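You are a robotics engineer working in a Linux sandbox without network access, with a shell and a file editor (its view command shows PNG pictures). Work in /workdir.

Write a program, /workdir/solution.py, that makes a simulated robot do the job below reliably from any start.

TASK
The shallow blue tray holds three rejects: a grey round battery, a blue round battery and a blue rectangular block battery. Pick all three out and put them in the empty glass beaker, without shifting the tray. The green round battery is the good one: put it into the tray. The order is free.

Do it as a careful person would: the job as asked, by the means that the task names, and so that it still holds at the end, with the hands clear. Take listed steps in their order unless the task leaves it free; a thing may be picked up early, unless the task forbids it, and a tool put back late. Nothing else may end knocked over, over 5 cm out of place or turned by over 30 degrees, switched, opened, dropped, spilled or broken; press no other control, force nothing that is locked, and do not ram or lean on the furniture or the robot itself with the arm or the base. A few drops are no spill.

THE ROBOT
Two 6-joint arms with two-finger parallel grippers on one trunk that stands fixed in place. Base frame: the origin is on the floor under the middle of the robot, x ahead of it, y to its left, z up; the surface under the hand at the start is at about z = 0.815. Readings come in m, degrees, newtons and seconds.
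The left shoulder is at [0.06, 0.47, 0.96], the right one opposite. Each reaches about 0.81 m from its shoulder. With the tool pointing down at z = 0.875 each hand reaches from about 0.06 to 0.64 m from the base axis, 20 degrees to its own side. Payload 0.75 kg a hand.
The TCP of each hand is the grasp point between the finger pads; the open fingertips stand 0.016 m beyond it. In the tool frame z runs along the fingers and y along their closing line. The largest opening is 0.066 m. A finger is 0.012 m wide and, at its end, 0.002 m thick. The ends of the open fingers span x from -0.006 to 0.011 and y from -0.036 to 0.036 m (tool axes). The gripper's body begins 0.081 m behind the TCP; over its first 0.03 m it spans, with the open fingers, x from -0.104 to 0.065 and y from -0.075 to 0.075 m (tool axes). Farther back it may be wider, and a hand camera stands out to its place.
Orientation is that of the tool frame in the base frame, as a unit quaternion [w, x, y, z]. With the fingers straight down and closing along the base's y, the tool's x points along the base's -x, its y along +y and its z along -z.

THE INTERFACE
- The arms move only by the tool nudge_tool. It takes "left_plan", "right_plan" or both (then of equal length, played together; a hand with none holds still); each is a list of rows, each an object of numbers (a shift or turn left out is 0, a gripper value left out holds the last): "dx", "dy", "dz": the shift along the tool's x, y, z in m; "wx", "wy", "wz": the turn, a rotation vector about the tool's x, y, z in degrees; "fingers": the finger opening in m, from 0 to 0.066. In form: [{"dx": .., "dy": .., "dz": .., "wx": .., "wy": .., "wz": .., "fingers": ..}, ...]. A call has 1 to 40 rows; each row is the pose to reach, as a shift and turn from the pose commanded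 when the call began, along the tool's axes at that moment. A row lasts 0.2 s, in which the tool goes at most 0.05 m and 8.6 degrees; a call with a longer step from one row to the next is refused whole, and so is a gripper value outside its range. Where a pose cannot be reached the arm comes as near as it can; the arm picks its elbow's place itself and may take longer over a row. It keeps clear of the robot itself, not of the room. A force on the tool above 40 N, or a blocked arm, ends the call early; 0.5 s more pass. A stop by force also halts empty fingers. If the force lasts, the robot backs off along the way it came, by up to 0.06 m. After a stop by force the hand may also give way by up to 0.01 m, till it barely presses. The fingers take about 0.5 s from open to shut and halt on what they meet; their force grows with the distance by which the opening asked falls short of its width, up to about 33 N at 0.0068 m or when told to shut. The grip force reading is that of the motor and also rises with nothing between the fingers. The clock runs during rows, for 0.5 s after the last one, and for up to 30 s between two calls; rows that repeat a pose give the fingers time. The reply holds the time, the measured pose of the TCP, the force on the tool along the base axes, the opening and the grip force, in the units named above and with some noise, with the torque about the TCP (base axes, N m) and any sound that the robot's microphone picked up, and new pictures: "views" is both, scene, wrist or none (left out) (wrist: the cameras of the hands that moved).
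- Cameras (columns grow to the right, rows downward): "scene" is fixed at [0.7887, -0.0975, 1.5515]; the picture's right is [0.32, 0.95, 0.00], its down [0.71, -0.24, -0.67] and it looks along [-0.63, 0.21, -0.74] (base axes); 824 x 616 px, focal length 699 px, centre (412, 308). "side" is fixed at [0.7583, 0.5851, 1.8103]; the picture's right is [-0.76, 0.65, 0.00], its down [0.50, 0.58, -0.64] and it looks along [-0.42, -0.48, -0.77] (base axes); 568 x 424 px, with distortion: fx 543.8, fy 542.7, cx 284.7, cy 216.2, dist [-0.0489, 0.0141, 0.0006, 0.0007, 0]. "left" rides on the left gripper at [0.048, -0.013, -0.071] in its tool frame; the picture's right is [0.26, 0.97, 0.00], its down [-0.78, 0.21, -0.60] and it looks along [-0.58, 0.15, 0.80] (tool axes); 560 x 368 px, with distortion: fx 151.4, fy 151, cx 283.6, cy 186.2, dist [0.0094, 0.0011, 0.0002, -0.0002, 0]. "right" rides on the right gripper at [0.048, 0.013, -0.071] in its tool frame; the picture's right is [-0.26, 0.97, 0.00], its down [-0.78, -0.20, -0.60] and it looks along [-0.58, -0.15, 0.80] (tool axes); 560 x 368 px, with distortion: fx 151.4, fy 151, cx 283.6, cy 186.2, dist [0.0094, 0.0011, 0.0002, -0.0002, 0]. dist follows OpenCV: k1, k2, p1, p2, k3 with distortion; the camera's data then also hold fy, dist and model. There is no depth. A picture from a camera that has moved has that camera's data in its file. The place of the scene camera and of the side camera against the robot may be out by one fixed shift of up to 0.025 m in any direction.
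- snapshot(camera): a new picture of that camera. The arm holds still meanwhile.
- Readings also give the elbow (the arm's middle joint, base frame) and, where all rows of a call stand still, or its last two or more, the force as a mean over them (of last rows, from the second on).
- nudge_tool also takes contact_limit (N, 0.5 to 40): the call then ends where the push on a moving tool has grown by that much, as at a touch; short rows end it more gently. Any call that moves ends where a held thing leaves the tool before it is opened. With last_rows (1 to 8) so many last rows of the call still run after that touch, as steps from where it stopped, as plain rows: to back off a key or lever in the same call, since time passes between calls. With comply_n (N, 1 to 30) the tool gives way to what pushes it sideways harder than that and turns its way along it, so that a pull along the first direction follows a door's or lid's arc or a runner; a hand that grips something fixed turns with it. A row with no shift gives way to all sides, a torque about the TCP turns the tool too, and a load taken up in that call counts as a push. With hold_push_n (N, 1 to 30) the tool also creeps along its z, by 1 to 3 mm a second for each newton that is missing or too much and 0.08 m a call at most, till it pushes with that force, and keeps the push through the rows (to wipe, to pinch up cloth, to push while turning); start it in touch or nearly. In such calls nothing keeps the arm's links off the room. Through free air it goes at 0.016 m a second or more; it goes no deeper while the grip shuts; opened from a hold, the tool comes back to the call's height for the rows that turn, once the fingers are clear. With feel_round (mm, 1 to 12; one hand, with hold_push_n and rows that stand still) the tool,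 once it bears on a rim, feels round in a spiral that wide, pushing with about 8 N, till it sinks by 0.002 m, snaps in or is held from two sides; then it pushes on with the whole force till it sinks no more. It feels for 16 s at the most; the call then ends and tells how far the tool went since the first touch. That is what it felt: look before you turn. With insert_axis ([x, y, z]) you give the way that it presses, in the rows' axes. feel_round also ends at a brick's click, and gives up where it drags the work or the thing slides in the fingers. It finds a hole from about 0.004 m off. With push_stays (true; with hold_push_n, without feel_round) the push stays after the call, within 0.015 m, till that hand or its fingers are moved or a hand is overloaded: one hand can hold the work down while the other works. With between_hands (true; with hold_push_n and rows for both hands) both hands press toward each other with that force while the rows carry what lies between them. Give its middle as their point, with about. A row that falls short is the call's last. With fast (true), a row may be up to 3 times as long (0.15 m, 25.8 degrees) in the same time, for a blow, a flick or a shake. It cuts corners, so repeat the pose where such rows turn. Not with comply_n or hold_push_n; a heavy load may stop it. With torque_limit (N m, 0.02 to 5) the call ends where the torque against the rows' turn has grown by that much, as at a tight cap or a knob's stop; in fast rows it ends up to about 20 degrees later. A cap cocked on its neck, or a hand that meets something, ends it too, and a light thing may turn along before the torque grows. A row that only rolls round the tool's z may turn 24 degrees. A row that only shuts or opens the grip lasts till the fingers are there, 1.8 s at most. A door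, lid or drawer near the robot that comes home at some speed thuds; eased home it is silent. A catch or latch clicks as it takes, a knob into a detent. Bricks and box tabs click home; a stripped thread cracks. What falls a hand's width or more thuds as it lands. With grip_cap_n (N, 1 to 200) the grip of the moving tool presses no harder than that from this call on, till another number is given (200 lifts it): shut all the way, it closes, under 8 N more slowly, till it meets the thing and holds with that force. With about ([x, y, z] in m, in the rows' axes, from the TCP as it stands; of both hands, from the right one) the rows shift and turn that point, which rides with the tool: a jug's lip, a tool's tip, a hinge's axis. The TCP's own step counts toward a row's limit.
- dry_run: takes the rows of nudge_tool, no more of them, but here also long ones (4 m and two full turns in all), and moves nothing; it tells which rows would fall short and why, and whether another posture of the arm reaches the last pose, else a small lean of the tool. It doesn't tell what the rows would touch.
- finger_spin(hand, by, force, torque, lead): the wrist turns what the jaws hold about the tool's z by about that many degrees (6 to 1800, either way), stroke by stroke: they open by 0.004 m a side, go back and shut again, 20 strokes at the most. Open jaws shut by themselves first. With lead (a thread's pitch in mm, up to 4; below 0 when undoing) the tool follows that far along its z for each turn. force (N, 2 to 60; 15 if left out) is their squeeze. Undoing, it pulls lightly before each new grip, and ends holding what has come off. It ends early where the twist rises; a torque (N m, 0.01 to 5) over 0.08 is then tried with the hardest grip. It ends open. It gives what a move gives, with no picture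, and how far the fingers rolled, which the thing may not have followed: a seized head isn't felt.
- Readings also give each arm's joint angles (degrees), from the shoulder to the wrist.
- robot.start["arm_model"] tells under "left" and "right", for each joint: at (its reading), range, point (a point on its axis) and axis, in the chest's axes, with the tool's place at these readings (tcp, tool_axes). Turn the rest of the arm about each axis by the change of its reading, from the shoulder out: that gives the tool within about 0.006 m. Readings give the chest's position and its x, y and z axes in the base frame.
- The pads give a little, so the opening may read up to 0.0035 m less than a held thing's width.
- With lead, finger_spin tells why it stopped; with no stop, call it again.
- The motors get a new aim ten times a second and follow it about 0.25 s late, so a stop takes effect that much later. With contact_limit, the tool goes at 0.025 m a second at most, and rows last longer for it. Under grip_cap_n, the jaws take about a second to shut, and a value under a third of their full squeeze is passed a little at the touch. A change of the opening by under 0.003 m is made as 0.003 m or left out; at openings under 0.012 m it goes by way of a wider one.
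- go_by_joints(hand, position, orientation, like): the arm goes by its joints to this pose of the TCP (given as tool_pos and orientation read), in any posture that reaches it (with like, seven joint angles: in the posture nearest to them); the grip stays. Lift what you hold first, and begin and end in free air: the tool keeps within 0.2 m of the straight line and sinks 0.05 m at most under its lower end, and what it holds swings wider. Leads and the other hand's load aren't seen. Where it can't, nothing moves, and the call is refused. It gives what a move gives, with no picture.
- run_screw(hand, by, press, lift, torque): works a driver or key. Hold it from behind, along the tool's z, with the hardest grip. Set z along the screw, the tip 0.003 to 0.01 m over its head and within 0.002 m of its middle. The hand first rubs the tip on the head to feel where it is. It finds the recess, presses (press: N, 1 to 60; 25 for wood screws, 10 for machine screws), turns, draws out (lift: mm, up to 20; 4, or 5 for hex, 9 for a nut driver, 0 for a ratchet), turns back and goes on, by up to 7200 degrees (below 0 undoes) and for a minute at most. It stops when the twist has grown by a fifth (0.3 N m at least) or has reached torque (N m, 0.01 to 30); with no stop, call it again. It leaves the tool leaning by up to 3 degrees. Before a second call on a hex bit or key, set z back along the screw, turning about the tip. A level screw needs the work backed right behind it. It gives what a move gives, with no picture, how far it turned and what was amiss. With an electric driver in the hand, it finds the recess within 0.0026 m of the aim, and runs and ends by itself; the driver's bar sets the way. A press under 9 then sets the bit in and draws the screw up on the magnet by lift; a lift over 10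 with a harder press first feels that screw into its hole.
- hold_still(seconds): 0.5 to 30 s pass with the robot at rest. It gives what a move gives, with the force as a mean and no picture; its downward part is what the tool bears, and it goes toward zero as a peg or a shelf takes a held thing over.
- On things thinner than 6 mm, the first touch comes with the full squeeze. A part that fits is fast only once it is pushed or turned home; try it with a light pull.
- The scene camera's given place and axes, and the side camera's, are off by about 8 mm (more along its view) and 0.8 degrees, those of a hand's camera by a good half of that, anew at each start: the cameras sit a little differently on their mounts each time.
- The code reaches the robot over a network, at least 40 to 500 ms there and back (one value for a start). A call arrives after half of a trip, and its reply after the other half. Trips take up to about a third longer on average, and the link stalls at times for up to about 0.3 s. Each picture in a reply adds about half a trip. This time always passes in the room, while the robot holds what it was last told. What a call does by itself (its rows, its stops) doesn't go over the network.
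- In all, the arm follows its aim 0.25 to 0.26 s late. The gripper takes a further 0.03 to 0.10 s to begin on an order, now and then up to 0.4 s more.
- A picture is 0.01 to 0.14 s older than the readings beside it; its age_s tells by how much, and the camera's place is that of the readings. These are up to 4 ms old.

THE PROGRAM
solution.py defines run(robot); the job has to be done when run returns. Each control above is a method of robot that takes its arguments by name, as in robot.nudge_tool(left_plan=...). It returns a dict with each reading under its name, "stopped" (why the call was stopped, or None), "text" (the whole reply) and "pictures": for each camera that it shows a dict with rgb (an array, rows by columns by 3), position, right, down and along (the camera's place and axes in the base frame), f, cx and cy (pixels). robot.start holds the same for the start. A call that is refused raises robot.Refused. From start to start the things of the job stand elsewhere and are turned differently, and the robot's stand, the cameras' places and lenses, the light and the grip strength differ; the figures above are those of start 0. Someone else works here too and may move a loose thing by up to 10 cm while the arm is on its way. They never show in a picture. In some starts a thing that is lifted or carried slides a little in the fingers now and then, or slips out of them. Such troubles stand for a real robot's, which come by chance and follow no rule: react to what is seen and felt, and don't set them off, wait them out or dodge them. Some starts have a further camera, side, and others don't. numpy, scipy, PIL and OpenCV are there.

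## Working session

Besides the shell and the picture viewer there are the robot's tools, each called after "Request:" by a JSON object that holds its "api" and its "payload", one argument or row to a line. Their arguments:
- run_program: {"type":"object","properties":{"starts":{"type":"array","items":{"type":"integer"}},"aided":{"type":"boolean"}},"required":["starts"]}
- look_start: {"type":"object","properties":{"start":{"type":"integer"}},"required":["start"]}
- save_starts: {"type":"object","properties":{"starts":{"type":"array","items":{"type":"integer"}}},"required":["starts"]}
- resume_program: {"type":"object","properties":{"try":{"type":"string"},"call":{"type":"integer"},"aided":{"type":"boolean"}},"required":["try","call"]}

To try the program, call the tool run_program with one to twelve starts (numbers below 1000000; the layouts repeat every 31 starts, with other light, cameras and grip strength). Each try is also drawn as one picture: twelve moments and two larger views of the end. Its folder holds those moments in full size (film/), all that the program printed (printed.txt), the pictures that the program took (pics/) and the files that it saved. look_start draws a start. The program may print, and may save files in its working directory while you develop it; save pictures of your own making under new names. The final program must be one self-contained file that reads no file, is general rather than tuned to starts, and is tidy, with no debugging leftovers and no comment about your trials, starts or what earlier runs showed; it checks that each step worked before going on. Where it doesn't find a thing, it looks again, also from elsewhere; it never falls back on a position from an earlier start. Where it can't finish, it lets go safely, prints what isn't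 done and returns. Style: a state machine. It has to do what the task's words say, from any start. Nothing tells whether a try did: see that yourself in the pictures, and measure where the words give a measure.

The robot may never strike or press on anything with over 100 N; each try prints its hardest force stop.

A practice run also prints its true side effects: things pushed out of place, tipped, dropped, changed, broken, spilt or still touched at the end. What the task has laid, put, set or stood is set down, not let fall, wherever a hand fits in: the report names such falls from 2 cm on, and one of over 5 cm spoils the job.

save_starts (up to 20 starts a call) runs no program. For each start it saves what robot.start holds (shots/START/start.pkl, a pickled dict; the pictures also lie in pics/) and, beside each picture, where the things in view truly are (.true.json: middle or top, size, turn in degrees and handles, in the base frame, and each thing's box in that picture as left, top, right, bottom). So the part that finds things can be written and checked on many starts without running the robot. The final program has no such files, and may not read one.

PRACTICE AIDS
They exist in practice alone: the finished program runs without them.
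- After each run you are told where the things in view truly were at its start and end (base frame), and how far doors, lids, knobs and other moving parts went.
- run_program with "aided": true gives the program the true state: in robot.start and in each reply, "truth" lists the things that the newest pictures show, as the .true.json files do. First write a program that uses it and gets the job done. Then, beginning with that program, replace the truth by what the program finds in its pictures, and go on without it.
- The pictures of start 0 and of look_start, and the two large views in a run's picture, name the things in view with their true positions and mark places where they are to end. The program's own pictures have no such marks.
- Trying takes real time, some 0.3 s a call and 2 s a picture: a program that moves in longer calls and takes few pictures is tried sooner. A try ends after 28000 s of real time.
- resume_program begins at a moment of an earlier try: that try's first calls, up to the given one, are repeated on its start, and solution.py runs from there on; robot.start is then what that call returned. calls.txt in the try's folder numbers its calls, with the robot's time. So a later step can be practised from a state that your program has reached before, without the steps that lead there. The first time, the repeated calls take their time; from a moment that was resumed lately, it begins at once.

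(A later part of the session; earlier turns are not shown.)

View /workdir/out/a.jpg

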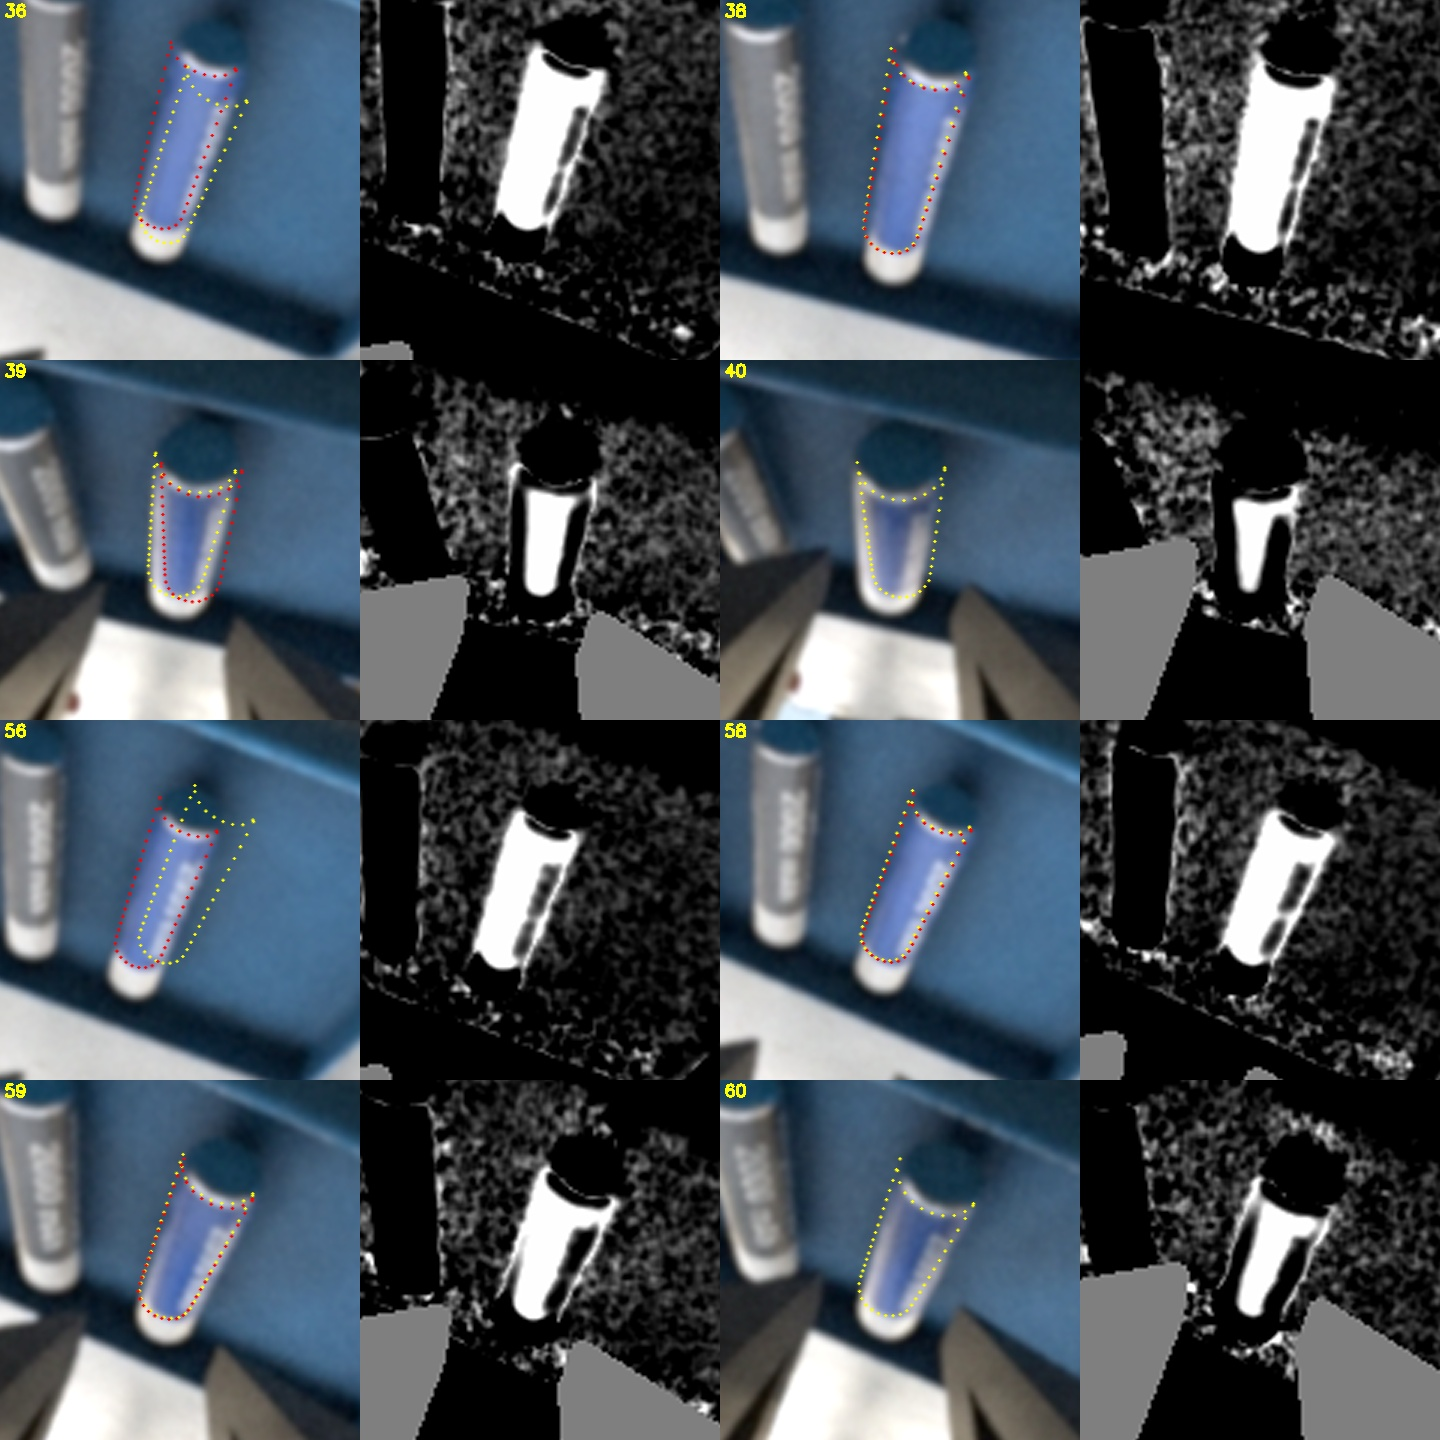

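```bash
cd /workdir/dev; ls; wc -l src/*; cat src/a_head.py src/b_things.py
```

```text
build.py
col.py
common.py
core.py
ed.py
err.pkl
err.py
fing.pkl
fing.py
fing2.py
fing3.py
fric.pkl
fric.py
kin.py
kin2.py
lib.py
looks.py
p1.py
p2.py
p3.py
p4.py
p5.py
probe_fine.py
probe_lib.py
probe_touch.py
rep.py
shape.py
src
summ.py
summ2.py
t3.py
t4.py
t5.py
t6.py
t7.py
t_b.py
t_c.py
t_h.py
t_held.py
t_plan.py
t_scene.py
t_scene2.py
tail.py
tray1.py
wv.py
  115 src/a_head.py
  115 src/b_things.py
  343 src/c_vision.py
  249 src/d_arm.py
  208 src/e_plan.py
  458 src/f_job.py
 1488 total
"""Move three reject batteries from the tray to the beaker and the green one into the tray.

The fixed camera says roughly where things are. Every grasp and release is then aimed by fitting
the known shapes to the hand's own camera, which is calibrated on the fingers it sees. The job
itself is the state machine in class Job. Lengths are in metres and angles in radians.
"""
import itertools
from dataclasses import dataclass, replace
from enum import Enum, auto

import cv2
import numpy as np
from scipy.ndimage import gaussian_filter1d
from scipy.spatial.transform import Rotation

DEG = np.pi / 180
X, Y, Z = np.eye(3)
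DOWN = np.diag([-1.0, 1.0, -1.0])

TABLE = 0.815
WORK_AREA = ((0.15, 0.78), (-0.50, 0.45))
TRAY_FLOOR = 0.0035
TRAY_CORNER = 0.008
TRAY_WALL = 0.004
TRAY_TAPER = 0.003
TRAY_BEAD = 0.0015
RIM_RADIUS = 0.034
BEAKER_BORE = 0.033
SLEEVE = (-0.024, 0.0135)

TIP = np.array([0.0036, 0.0, 0.016])
MAX_OPENING = 0.066


# ---------------------------------------------------------------- geometry

def turn(vector):
    return Rotation.from_rotvec(vector).as_matrix()


def turn_vector(matrix):
    return Rotation.from_matrix(matrix).as_rotvec()


def about(axis, angles):
    return turn(np.multiply.outer(angles, axis))


def length(vectors):
    return np.linalg.norm(vectors, axis=-1)


def unit(vectors):
    return vectors / np.maximum(length(vectors), 1e-12)[..., None]


def combinations(*values):
    return np.array(list(itertools.product(*values)), float)


def ramp(values, low, high):
    """-1 at low, +1 at high."""
    return np.clip(2 * (values - low) / (high - low) - 1, -1, 1)


def circle(radius, count):
    angles = np.arange(count) * 2 * np.pi / count
    return radius * np.c_[np.cos(angles), np.sin(angles), np.zeros(count)]


def rounded_rectangle(half_x, half_y, radius, z):
    arcs = circle(radius, 16)
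    quarters = [np.roll(arcs, -4 * k, axis=0)[:5] + [sx * (half_x - radius), sy * (half_y - radius), z]
                for k, (sx, sy) in enumerate(((1, 1), (-1, 1), (-1, -1), (1, -1)))]
    return np.vstack(quarters)


def box_distance(offsets, half):
    beyond = np.abs(offsets) - half
    return length(np.maximum(beyond, 0)) + np.minimum(beyond.max(-1), 0)


def hull_order(points, eye):
    """Indices of the points that make up their silhouette as seen from eye, in order."""
    along = unit(points.mean(0) - eye)
    across = unit(np.cross(along, np.eye(3)[np.abs(along).argmin()]))
    rays = (points - eye) @ np.array([across, np.cross(along, across), along]).T
    flat = 1000 * rays[:, :2] / np.maximum(rays[:, 2:], 1e-3)
    return cv2.convexHull(flat.astype(np.float32), returnPoints=False).ravel()


def trace(corners, eye, count):
    """Evenly spaced points on a closed contour, with their outward normals as seen from eye."""
    edges = np.roll(corners, -1, axis=0) - corners
    seen = length(np.cross(edges, unit(corners - eye)))
    ends = np.cumsum(seen)
    marks = (np.arange(count) + 0.5) / count * ends[-1]
    index = np.searchsorted(ends, marks)
    points = corners[index] + edges[index] * (1 - (ends[index] - marks) / seen[index])[:, None]
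    normals = unit(np.cross(edges[index], points - eye))
    return points, normals * np.sign(np.sum(normals * (points - points.mean(0))))


def finger_corners(opening, side, sections):
    """Corners of one finger's cross sections (z, x from, x to, inner y, outer y) in the tool frame."""
    return np.array([[x, side * (opening / 2 + y), z]
                     for z, x0, x1, y0, y1 in sections for x in (x0, x1) for y in (y0, y1)])


FINGER = ((0.016, -0.0012, 0.0085, 0.0, 0.0018),
          (-0.024, -0.0164, 0.0164, 0.0042, 0.0196),
          (-0.050, -0.029, 0.031, 0.004, 0.027),
          (-0.066, -0.031, 0.029, 0.004, 0.027))


# ---------------------------------------------------------------- the things of the job

@dataclass(eq=False)
class Thing:
    """A shape of known size at a pose. A cell's x runs toward its cap, a block's z toward its terminals."""
    name: str
    shape: str
    colour: str
    half: np.ndarray
    centre: np.ndarray = None
    axes: np.ndarray = None
    markings: tuple = None

    def at(self, centre, axes):
        return replace(self, centre=centre, axes=axes)

    def seen_from(self, position, axes):
        return self.at((self.centre - position) @ axes, axes.T @ self.axes)

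    def carried_by(self, position, axes):
        return self.at(position + axes @ self.centre, axes @ self.axes)

    def local(self, points):
        return (points - self.centre) @ self.axes

    def world(self, points):
        return self.centre + points @ self.axes.T

    @property
    def half_height(self):
        rise = np.abs(self.axes[2])
        if self.shape == 'cell':
            return rise[0] * self.half[0] + np.hypot(rise[1], rise[2]) * self.half[1]
        return rise @ self.half

    @property
    def top(self):
        return self.centre[2] + self.half_height

    @property
    def bottom(self):
        return self.centre[2] - self.half_height

    def rests(self):
        """The ways it can lie on a level surface."""
        if self.shape == 'block':
            return [np.eye(3), about(X, 90 * DEG), about(Y, 90 * DEG)]
        return [np.eye(3)]

    def corners(self):
        """Points, in its own frame, whose hull is the thing."""
        a, b, c = self.half
        if self.shape == 'tray':
            return np.vstack([rounded_rectangle(a, b, TRAY_CORNER, c),
                              rounded_rectangle(a - TRAY_TAPER, b - TRAY_TAPER, TRAY_CORNER - TRAY_TAPER, -c)])
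        if self.shape == 'block':
            return np.vstack([rounded_rectangle(a, b, 0.002, z) for z in (-c, c)])
        if self.shape == 'cell':
            return np.vstack([np.roll(circle(b, 12), 1, axis=1) + end * X for end in (-a, a)])
        return np.vstack([circle(a, 24) + end * Z for end in (-c, c)])

    def outline(self, eye, count):
        """Points and normals of the contour that shows best: silhouette, a cell's sleeve, the beaker's rim."""
        own_eye = self.local(eye)
        if self.shape == 'beaker':
            contour = circle(RIM_RADIUS, 72) + self.half[2] * Z
        elif self.shape == 'cell':
            facing = unit(own_eye * [0, 1, 1])
            angles = np.linspace(-90, 90, 9)[:, None] * DEG
            arc = self.half[1] * (np.cos(angles) * facing + np.sin(angles) * np.cross(X, facing))
            contour = np.vstack([arc + SLEEVE[0] * X, arc[::-1] + SLEEVE[1] * X])
        else:
            corners = self.corners()
            contour = corners[hull_order(corners, own_eye)]
        return trace(self.world(contour), eye, count)

    def rim_edges(self, eye):
        """The tray's rim where it stands out: its outer edge, or its inner edge on walls that face the eye."""
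        a, b, c = self.half - TRAY_BEAD
        points, normals = trace(self.world(rounded_rectangle(a, b, TRAY_CORNER - TRAY_BEAD, c)), eye, 160)
        beyond = self.side_distance(points + 0.001 * unit(eye - points)) - self.side_distance(points)
        normals[beyond > 0.00015] *= -1
        return points + TRAY_BEAD * normals, normals

    def side_distance(self, points):
        """Level distance from the outer side of the tray or the beaker; below zero within."""
        flat = self.local(points)[..., :2]
        if self.shape == 'tray':
            return box_distance(flat, self.half[:2] - TRAY_CORNER) - TRAY_CORNER
        return length(flat) - self.half[0]

    def distance(self, points):
        """Distance of points from the thing; tray and beaker count by their walls."""
        if self.shape == 'block':
            return box_distance(self.local(points), self.half)
        if self.shape == 'cell':
            own = self.local(points)
            return box_distance(np.stack([own[..., 0], length(own[..., 1:])], -1), self.half[:2])
        wall = TRAY_WALL if self.shape == 'tray' else self.half[0] - BEAKER_BORE
        offsets = np.stack([self.side_distance(points) + wall / 2, points[..., 2] - self.centre[2]], -1)
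        return box_distance(offsets, np.array([wall / 2, self.half[2]]))


CELL_HALF = np.array([0.025, 0.007, 0.007])
MODELS = {thing.name: thing for thing in (
    Thing('tray', 'tray', 'teal', np.array([0.0425, 0.065, 0.009])),
    Thing('beaker', 'beaker', 'glass', np.array([0.036, 0.036, 0.0475])),
    Thing('block battery', 'block', 'blue', np.array([0.013, 0.009, 0.0225])),
    Thing('blue battery', 'cell', 'blue', CELL_HALF),
    Thing('grey battery', 'cell', 'grey', CELL_HALF),
    Thing('green battery', 'cell', 'green', CELL_HALF))}
REJECTS = ('block battery', 'blue battery', 'grey battery')
GOOD = 'green battery'
```

```bash
cd /workdir/dev; cat src/c_vision.py
```

```text
# ---------------------------------------------------------------- seeing

class View:
    """One undistorted picture, balanced so that the table is white, with the camera's pose."""

    def __init__(self, picture, eye, axes, pivot):
        self.eye, self.axes, self.pivot = eye, axes, pivot
        self.focal = np.array([picture['f'], picture.get('fy', picture['f'])])
        self.middle = np.array([picture['cx'], picture['cy']])
        lens = np.array([[self.focal[0], 0, self.middle[0]], [0, self.focal[1], self.middle[1]], [0, 0, 1]])
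        distortion = np.array(picture.get('dist', np.zeros(5)), float)
        raw = np.asarray(picture['rgb'], np.float32)
        rgb = cv2.undistort(raw, lens, distortion)
        self.clear = (cv2.undistort(np.ones_like(raw[..., 0]), lens, distortion) > 0.99).astype(np.float32)
        table = self.sample(rgb, self.pixels(combinations(np.arange(0.25, 0.7, 0.01), np.arange(-0.3, 0.3, 0.01), [TABLE])))
        table = table[table.min(1) > 40]
        if len(table) < 100:
            table = rgb.reshape(-1, 3)
        white = np.median(table[table.min(1) >= np.percentile(table.min(1), 50)], axis=0)
        self.rgb = cv2.GaussianBlur(rgb / np.maximum(white, 1), (0, 0), 0.7)
        self.grey = self.rgb.mean(2)

    def pixels(self, points):
        rays = (points - self.eye) @ self.axes
        return rays[..., :2] / np.maximum(rays[..., 2:], 1e-4) * self.focal + self.middle

    def ground(self, pixel, z):
        ray = self.axes @ np.r_[(pixel - self.middle) / self.focal, 1]
        return self.eye + ray * (z - self.eye[2]) / min(ray[2], -1e-6)

    @staticmethod
    def sample(image, pixels):
        grid = np.clip(pixels, -1e4, 1e4).astype(np.float32).reshape(len(pixels), -1, 2)
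        return cv2.remap(image, grid, None, cv2.INTER_LINEAR).reshape(pixels.shape[:-1] + image.shape[2:])

    def silhouette(self, points, margin=0):
        mask = np.zeros(self.clear.shape, np.uint8)
        hull = cv2.convexHull(np.clip(self.pixels(points), -4000, 4000).round().astype(np.int32))
        cv2.fillConvexPoly(mask, hull, 1)
        if margin:
            cv2.polylines(mask, [hull], True, 1, 2 * margin)
        return mask > 0

    def hide(self, points, margin=2):
        """Leave out of all later fits whatever lies behind the hull of these points."""
        self.clear[self.silhouette(points, margin)] = 0

    def correct(self, skew):
        """Raise the camera by skew[0] and tilt it about the hand by skew[1:]."""
        tilt = turn([skew[1], skew[2], 0])
        self.eye = self.pivot + tilt @ (self.eye - self.pivot) + skew[0] * Z
        self.axes = tilt @ self.axes
        self.pivot = self.pivot + skew[0] * Z

    def evidence(self, colour):
        """Per pixel, from -1 to 1, how much it looks like that colour."""
        r, g, b = cv2.split(self.rgb)
        tint = (b - r) / (b + 0.05)
        hue = (g - r + 0.012) / (np.maximum(b - r, 0) + 0.024)
        if colour == 'teal':
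            return np.minimum(ramp(tint, 0.2, 0.45), np.minimum(ramp(hue, 0.2, 0.45), ramp(hue, 1.0, 0.8)))
        if colour == 'blue':
            return np.minimum(ramp(tint, 0.15, 0.35), ramp(hue, 0.51, 0.39))
        if colour == 'green':
            return ramp((g - np.maximum(r, b)) / (g + 0.05), 0.03, 0.2)
        if colour == 'grey':
            spread = self.rgb.max(2) - self.rgb.min(2)
            return np.minimum(ramp(spread / (self.rgb.max(2) + 0.05), 0.55, 0.3), ramp(self.grey, 0.75, 0.55))
        return np.minimum(ramp(tint, 0.4, 0.2), ramp(self.grey, 0.45, 0.7))


def edge_offsets(view, feature, pixels, normals, reach, ridge=False):
    """How far along each normal the feature drops most steeply (or has its trough), and how clearly."""
    steps = np.arange(-reach - 2, reach + 2.01, 0.5)
    lines = pixels[:, None] + normals[:, None] * steps[:, None]
    profile = view.sample(feature, lines)
    if ridge:
        response = 4 * gaussian_filter1d(profile, 2.4, axis=1, order=2)
    else:
        response = -2 * gaussian_filter1d(profile, 1.2, axis=1, order=1)
    best = response[:, 4:-4].argmax(1) + 4
    rows = np.arange(len(best))
    before, peak, after = (response[rows, best + k] for k in (-1, 0, 1))
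    fraction = np.clip(0.5 * (before - after) / np.minimum(before - 2 * peak + after, -1e-9), -1, 1)
    clear = view.sample(view.clear, lines).min(1) > 0.99
    return steps[best] + 0.5 * fraction, peak * clear, clear


def fit_outline(view, outline, move, spread, feature, faintest, reaches, ridge=False):
    """Find the parameters x for which move(points, x) lays the outline on the feature's edges.

    outline(x) gives points and normals before the move, and spread is how far each parameter is
    expected to be from zero. Returns x and the share of the visible outline that was found.
    """
    x = np.zeros(len(spread))
    for reach in reaches:
        points, outward = outline(x)
        pixels = view.pixels(move(points, x))
        tangents = view.pixels(move(points + 1e-4 * np.cross(outward, unit(points - view.eye)), x)) - pixels
        normals = unit(tangents[:, ::-1] * [1, -1])
        normals *= np.sign(np.sum(normals * (view.pixels(move(points + 1e-4 * outward, x)) - pixels), 1))[:, None]
        offsets, strength, clear = edge_offsets(view, feature, pixels, normals, reach, ridge)
        slopes = np.stack([np.sum((view.pixels(move(points, x + 1e-3 * spread * e)) - pixels) * normals, 1) * 1e3
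                           for e in np.eye(len(x))], 1)
        step = np.zeros(len(x))
        for tolerance in (reach, reach / 2, reach / 4, reach / 4):
            errors = offsets - slopes @ step
            weights = (strength > faintest) / (1 + (errors / tolerance) ** 2) ** 2
            weighted = slopes.T * weights
            step = np.linalg.solve(weighted @ slopes + np.eye(len(x)), weighted @ offsets - x / spread)
        x = x + step * spread
    return x, np.mean((strength > faintest) & (np.abs(errors) < 1.0)) / max(clear.mean(), 0.5)


def refine(view, thing, skew_spread):
    """Fit a thing that stands level; with it, how much the hand is higher and more tilted than thought."""
    def slide(points, x):
        return thing.centre + (points - thing.centre) @ about(Z, x[2]).T + [x[0], x[1], 0]

    def move(points, x):
        return view.pivot + (slide(points, x) - view.pivot - x[3] * Z) @ turn([x[4], x[5], 0])

    def outline(x):
        eye = view.eye - [x[0], x[1], 0]
        return thing.rim_edges(eye) if thing.shape == 'tray' else thing.outline(eye, 96)

    spread = np.maximum(np.r_[0.008, 0.008, 8 * DEG * (thing.shape != 'beaker'), skew_spread], 1e-6)
    if thing.shape == 'tray':
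        feature, faintest, reaches = view.rgb[..., 2] - view.rgb[..., 0], 0.012, (10, 8, 6, 4, 3, 2, 2)
    elif thing.shape == 'beaker':
        feature, faintest, reaches = np.log(view.grey + 0.05), 0.03, (6, 4, 3, 2, 2)
    else:
        feature, faintest, reaches = view.evidence(thing.colour), 0.15, (5, 4, 3, 2)
    x, share = fit_outline(view, outline, move, spread, feature, faintest, reaches, thing.shape == 'beaker')
    return thing.at(slide(thing.centre, x), about(Z, x[2]) @ thing.axes), x[3:], share


def match(view, thing, evidence, shifts):
    """For each shift of the thing, how well the evidence fills its outline and stops there (-1 to 1)."""
    points, normals = thing.outline(view.eye, 28)
    middle = points.mean(0)
    inside = np.vstack([points - 0.002 * normals, middle + 0.45 * (points[::2] - middle)])
    filled = view.sample(evidence, view.pixels(inside + shifts[:, None])).mean(1)
    spilt = view.sample(evidence, view.pixels(points + 0.003 * normals + shifts[:, None])).mean(1)
    return 0.6 * filled - 0.4 * spilt


def search(view, poses, evidence, radius):
    """The best of the poses, each shifted by up to radius, and its score."""
    step = 0.004 if poses[0].shape == 'tray' else 0.002
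    offsets = np.arange(-int(radius / step), int(radius / step) + 1) * step
    shifts = combinations(offsets, offsets, [0])
    scores = np.array([match(view, pose, evidence, shifts) for pose in poses])
    k, j = np.unravel_index(scores.argmax(), scores.shape)
    return poses[k].at(poses[k].centre + shifts[j], poses[k].axes), scores[k, j]


def blobs(view, model, evidence):
    """Spots on the table where a patch of the model's colour is large enough, with their reach."""
    count, _, stats, middles = cv2.connectedComponentsWithStats((evidence > 0).astype(np.uint8))
    found = []
    for k in range(1, count):
        spot = view.ground(middles[k], TABLE + model.half.min())
        scale = length(spot - view.eye) / view.focal[0]
        share = stats[k, cv2.CC_STAT_AREA] * scale ** 2 / (4 * np.sort(model.half)[1:].prod())
        if in_work_area(spot) and 0.15 < share < 8:
            found.append((abs(np.log(share)), spot * [1, 1, 0] + TABLE * Z, 0.012 + 0.01 * np.sqrt(share)))
    return [entry[1:] for entry in sorted(found, key=lambda entry: entry[0])[:12]]


def in_work_area(point):
    return all(low < value < high for value, (low, high) in zip(point, WORK_AREA))


def find_rims(view, area=WORK_AREA):
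    """Places where the beaker's dark rim may be, best first, each with a score up to 1."""
    model, step = MODELS['beaker'], 0.00125
    border = 36
    xs, ys = (np.arange(low - border * step, high + border * step, step) for low, high in area)
    plane = np.stack(np.broadcast_arrays(xs[:, None], ys, TABLE + 2 * model.half[2]), -1)
    pixels = view.pixels(plane)
    top = cv2.GaussianBlur(view.sample(np.log(view.grey + 0.05), pixels), (0, 0), 0.6)
    top[view.sample(view.clear, pixels) < 0.99] = np.nan

    def shifted(offset):
        i, j = border + np.round(offset[:2] / step).astype(int)
        return top[i:i + len(xs) - 2 * border, j:j + len(ys) - 2 * border]

    total = 0
    for radius in RIM_RADIUS * np.array([0.95, 1.0, 1.05]):
        votes = 0
        for way in circle(1, 48):
            beside = np.minimum(shifted(way * (radius - 0.004)), shifted(way * (radius + 0.004)))
            votes = votes + np.nan_to_num(np.clip((beside - shifted(way * radius)) / 0.12, -0.3, 1))
        total = np.maximum(total, votes / 48)
    found = []
    for _ in range(4):
        i, j = np.unravel_index(total.argmax(), total.shape)
        centre = np.array([xs[i + border], ys[j + border], TABLE + model.half[2]])
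        found.append((model.at(centre, np.eye(3)), float(total[i, j])))
        total[max(i - 24, 0):i + 24, max(j - 24, 0):j + 24] = -1
    return found


def nominal_mount(hand):
    """Place and axes of a hand's camera in the tool frame, as drawn."""
    side = 1 if hand == 'left' else -1
    right, along = unit(np.array([0.2565 * side, 0.9665, 0])), unit(np.array([-0.5775, 0.1533 * side, 0.802]))
    return np.array([0.048, -0.013 * side, -0.071]), np.array([right, np.cross(along, right), along]).T


def calibrate_mount(pictures, hand):
    """The camera's true place and axes in the tool frame, from pictures of the wide open fingertips."""
    eye, axes = nominal_mount(hand)
    views = [View(picture, eye, axes, eye) for picture in pictures]
    view = views[0]
    brightest = np.max([each.rgb.max(2) / np.percentile(each.grey[:150], 80) for each in views], axis=0)

    def outline(shift):
        found = []
        for side in (-1, 1):
            corners = finger_corners(MAX_OPENING, side, FINGER[:2])
            points, normals = trace(corners[hull_order(corners, eye + shift)], eye + shift, 120)
            keep = points[:, 2] > FINGER[1][0] + 0.001
            found.append((points[keep], normals[keep]))
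        return tuple(np.vstack(part) for part in zip(*found))

    points, normals = outline(np.zeros(3))
    shifts = combinations(*[np.arange(-0.0168, 0.017, 0.0012)] * 3)
    dark = cv2.GaussianBlur(ramp(brightest, 0.9, 0.5), (0, 0), 1.0)
    inner, outer = (view.sample(dark, view.pixels(points[::2] + gap * normals[::2] - shifts[:, None]))
                    for gap in (-0.001, 0.001))
    first = shifts[(inner - outer).mean(1).argmax()]

    def move(points, x):
        return eye + (points - eye - first - x[:3]) @ turn(x[3:])

    spread = np.r_[[0.004] * 3, [0.35 * DEG] * 3]
    x, share = fit_outline(view, lambda x: outline(first + x[:3]), move, spread, -brightest, 0.03, (4, 3, 2, 2))
    return eye + first + x[:3], turn(x[3:]) @ axes, share


def hide_fingers(view, position, axes, opening):
    for side in (-1, 1):
        for sections in zip(FINGER, FINGER[1:]):
            view.hide(position + finger_corners(opening, side, sections) @ axes.T)


def surface_under(point, tray):
    inside = tray is not None and tray.side_distance(point) < -TRAY_WALL
    return TABLE + TRAY_FLOOR * inside


def facing_its_cap(view, cell):
    """The cell with the same sleeve, turned so that its cap is at the end that shows more white."""
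    white = view.evidence('white') * view.clear
    other = cell.at(cell.world(sum(SLEEVE) * X), cell.axes @ about(Z, np.pi))
    spots = combinations([0.016, 0.019, 0.022], [-0.003, 0, 0.003], [0.003])
    return max((cell, other), key=lambda thing: view.sample(white, view.pixels(thing.world(spots))).mean())


def standing(thing, tray):
    """The thing let down on the table or the tray's floor."""
    height = surface_under(thing.centre, None if thing.shape == 'tray' else tray) + thing.half_height
    return thing.at(np.r_[thing.centre[:2], height], thing.axes)


def locate(view, model, tray=None, spots=None):
    """Poses and scores of a tray or battery, best first, near the given spots or anywhere in view."""
    evidence = view.evidence(model.colour) * view.clear
    found = []
    for spot, radius in blobs(view, model, evidence) if spots is None else spots:
        for rest in model.rests():
            poses = [standing(model.at(spot, about(Z, yaw) @ rest), tray) for yaw in np.arange(0, 180, 12) * DEG]
            thing, score = search(view, poses, evidence, radius)
            thing = standing(thing, tray)
            if model.shape == 'block' and score > 0.3:
                thing = refine(view, thing, np.zeros(3))[0]
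                score = match(view, thing, evidence, np.zeros((1, 3)))[0]
            found.append((thing, score))
    return sorted(found, key=lambda entry: -entry[1])


def candidates(view, model, tray=None):
    return find_rims(view) if model.shape == 'beaker' else locate(view, model, tray)


def relocate(view, thing, radius):
    """The thing's pose and score, if it has at most shifted by radius and turned a little."""
    if thing.shape == 'beaker':
        return find_rims(view, [(middle - radius, middle + radius) for middle in thing.centre[:2]])[0]
    poses = [thing.at(thing.centre, about(Z, yaw * DEG) @ thing.axes) for yaw in (0, -7, 7)]
    return search(view, poses, view.evidence(thing.colour) * view.clear, radius)


def with_markings(view, held, position, axes):
    """The held battery with the colours that its near side shows now, by which it is followed in the fingers."""
    own = combinations(*[np.arange(0.0008 - half, half, 0.0016) for half in held.half])
    battery = held.carried_by(position, axes)
    points = battery.world(own)
    outer = battery.distance(points + 0.002 * unit(view.eye - points)) > 0
    pixels = view.pixels(points)
    shown = outer & (battery.distance(points) < 0) & (view.sample(view.clear, pixels) > 0.99)
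    return replace(held, markings=(own[shown], np.log(view.sample(view.rgb, pixels[shown]) + 0.08)))


def follow_held(view, held, position, axes):
    """The held battery, in the tool frame, where its markings show that it has slid or swung to."""
    own, colours = held.markings
    if len(own) < 30:
        return held
    picture, pad = np.log(view.rgb + 0.08), TIP - 0.005 * Z
    slides = np.arange(-0.016, 0.0161, 0.002)
    found = []
    for angle in np.arange(-48, 49, 8) * DEG:
        swung = held.at(pad + about(Y, angle) @ (held.centre - pad), about(Y, angle) @ held.axes)
        ways = swung.axes.T[:1] if held.shape == 'cell' else np.array([X, Z])
        shifts = combinations(*[slides] * len(ways)) @ ways
        pixels = view.pixels(position + (swung.world(own) + shifts[:, None]) @ axes.T)
        change = view.sample(picture, pixels) - colours
        change = np.abs(change - np.median(change.mean(2), axis=1)[:, None, None]).mean(2)
        unlike = np.where(view.sample(view.clear, pixels) > 0.99, np.minimum(change, 0.5), 0.25).mean(1)
        costs = unlike + 4 * length(shifts) + 0.1 * abs(angle)
        found.append((costs.min(), swung.at(swung.centre + shifts[costs.argmin()], swung.axes)))
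    return min(found, key=lambda entry: entry[0])[1]


def shows_in_beaker(view, beaker, colour):
    """Whether something of that colour lies in the lower half of the beaker."""
    lower = view.silhouette(np.vstack([beaker.world(circle(0.03, 16) + z * Z) for z in (-beaker.half[2], -0.01)]))
    mouth = view.silhouette(beaker.world(circle(0.031, 24) + beaker.half[2] * Z))
    patch = (view.evidence(colour) > 0.3) & lower & mouth & (view.clear > 0)
    scale = length(beaker.centre - 0.03 * Z - view.eye) / view.focal[0]
    return cv2.erode(patch.astype(np.uint8), np.ones((2, 2))).sum() * scale ** 2 > 0.008 ** 2


def is_bare(view, spots):
    """For each spot, whether there is nothing but table top for a finger's length around it."""
    around = np.vstack([circle(radius, 16) for radius in (0.012, 0.03, 0.05)])
    colours = view.sample(view.rgb, view.pixels(spots[:, None] + around))
    return ((colours.min(2) > 0.55) & (np.ptp(colours, axis=2) < 0.2)).all(1)
```

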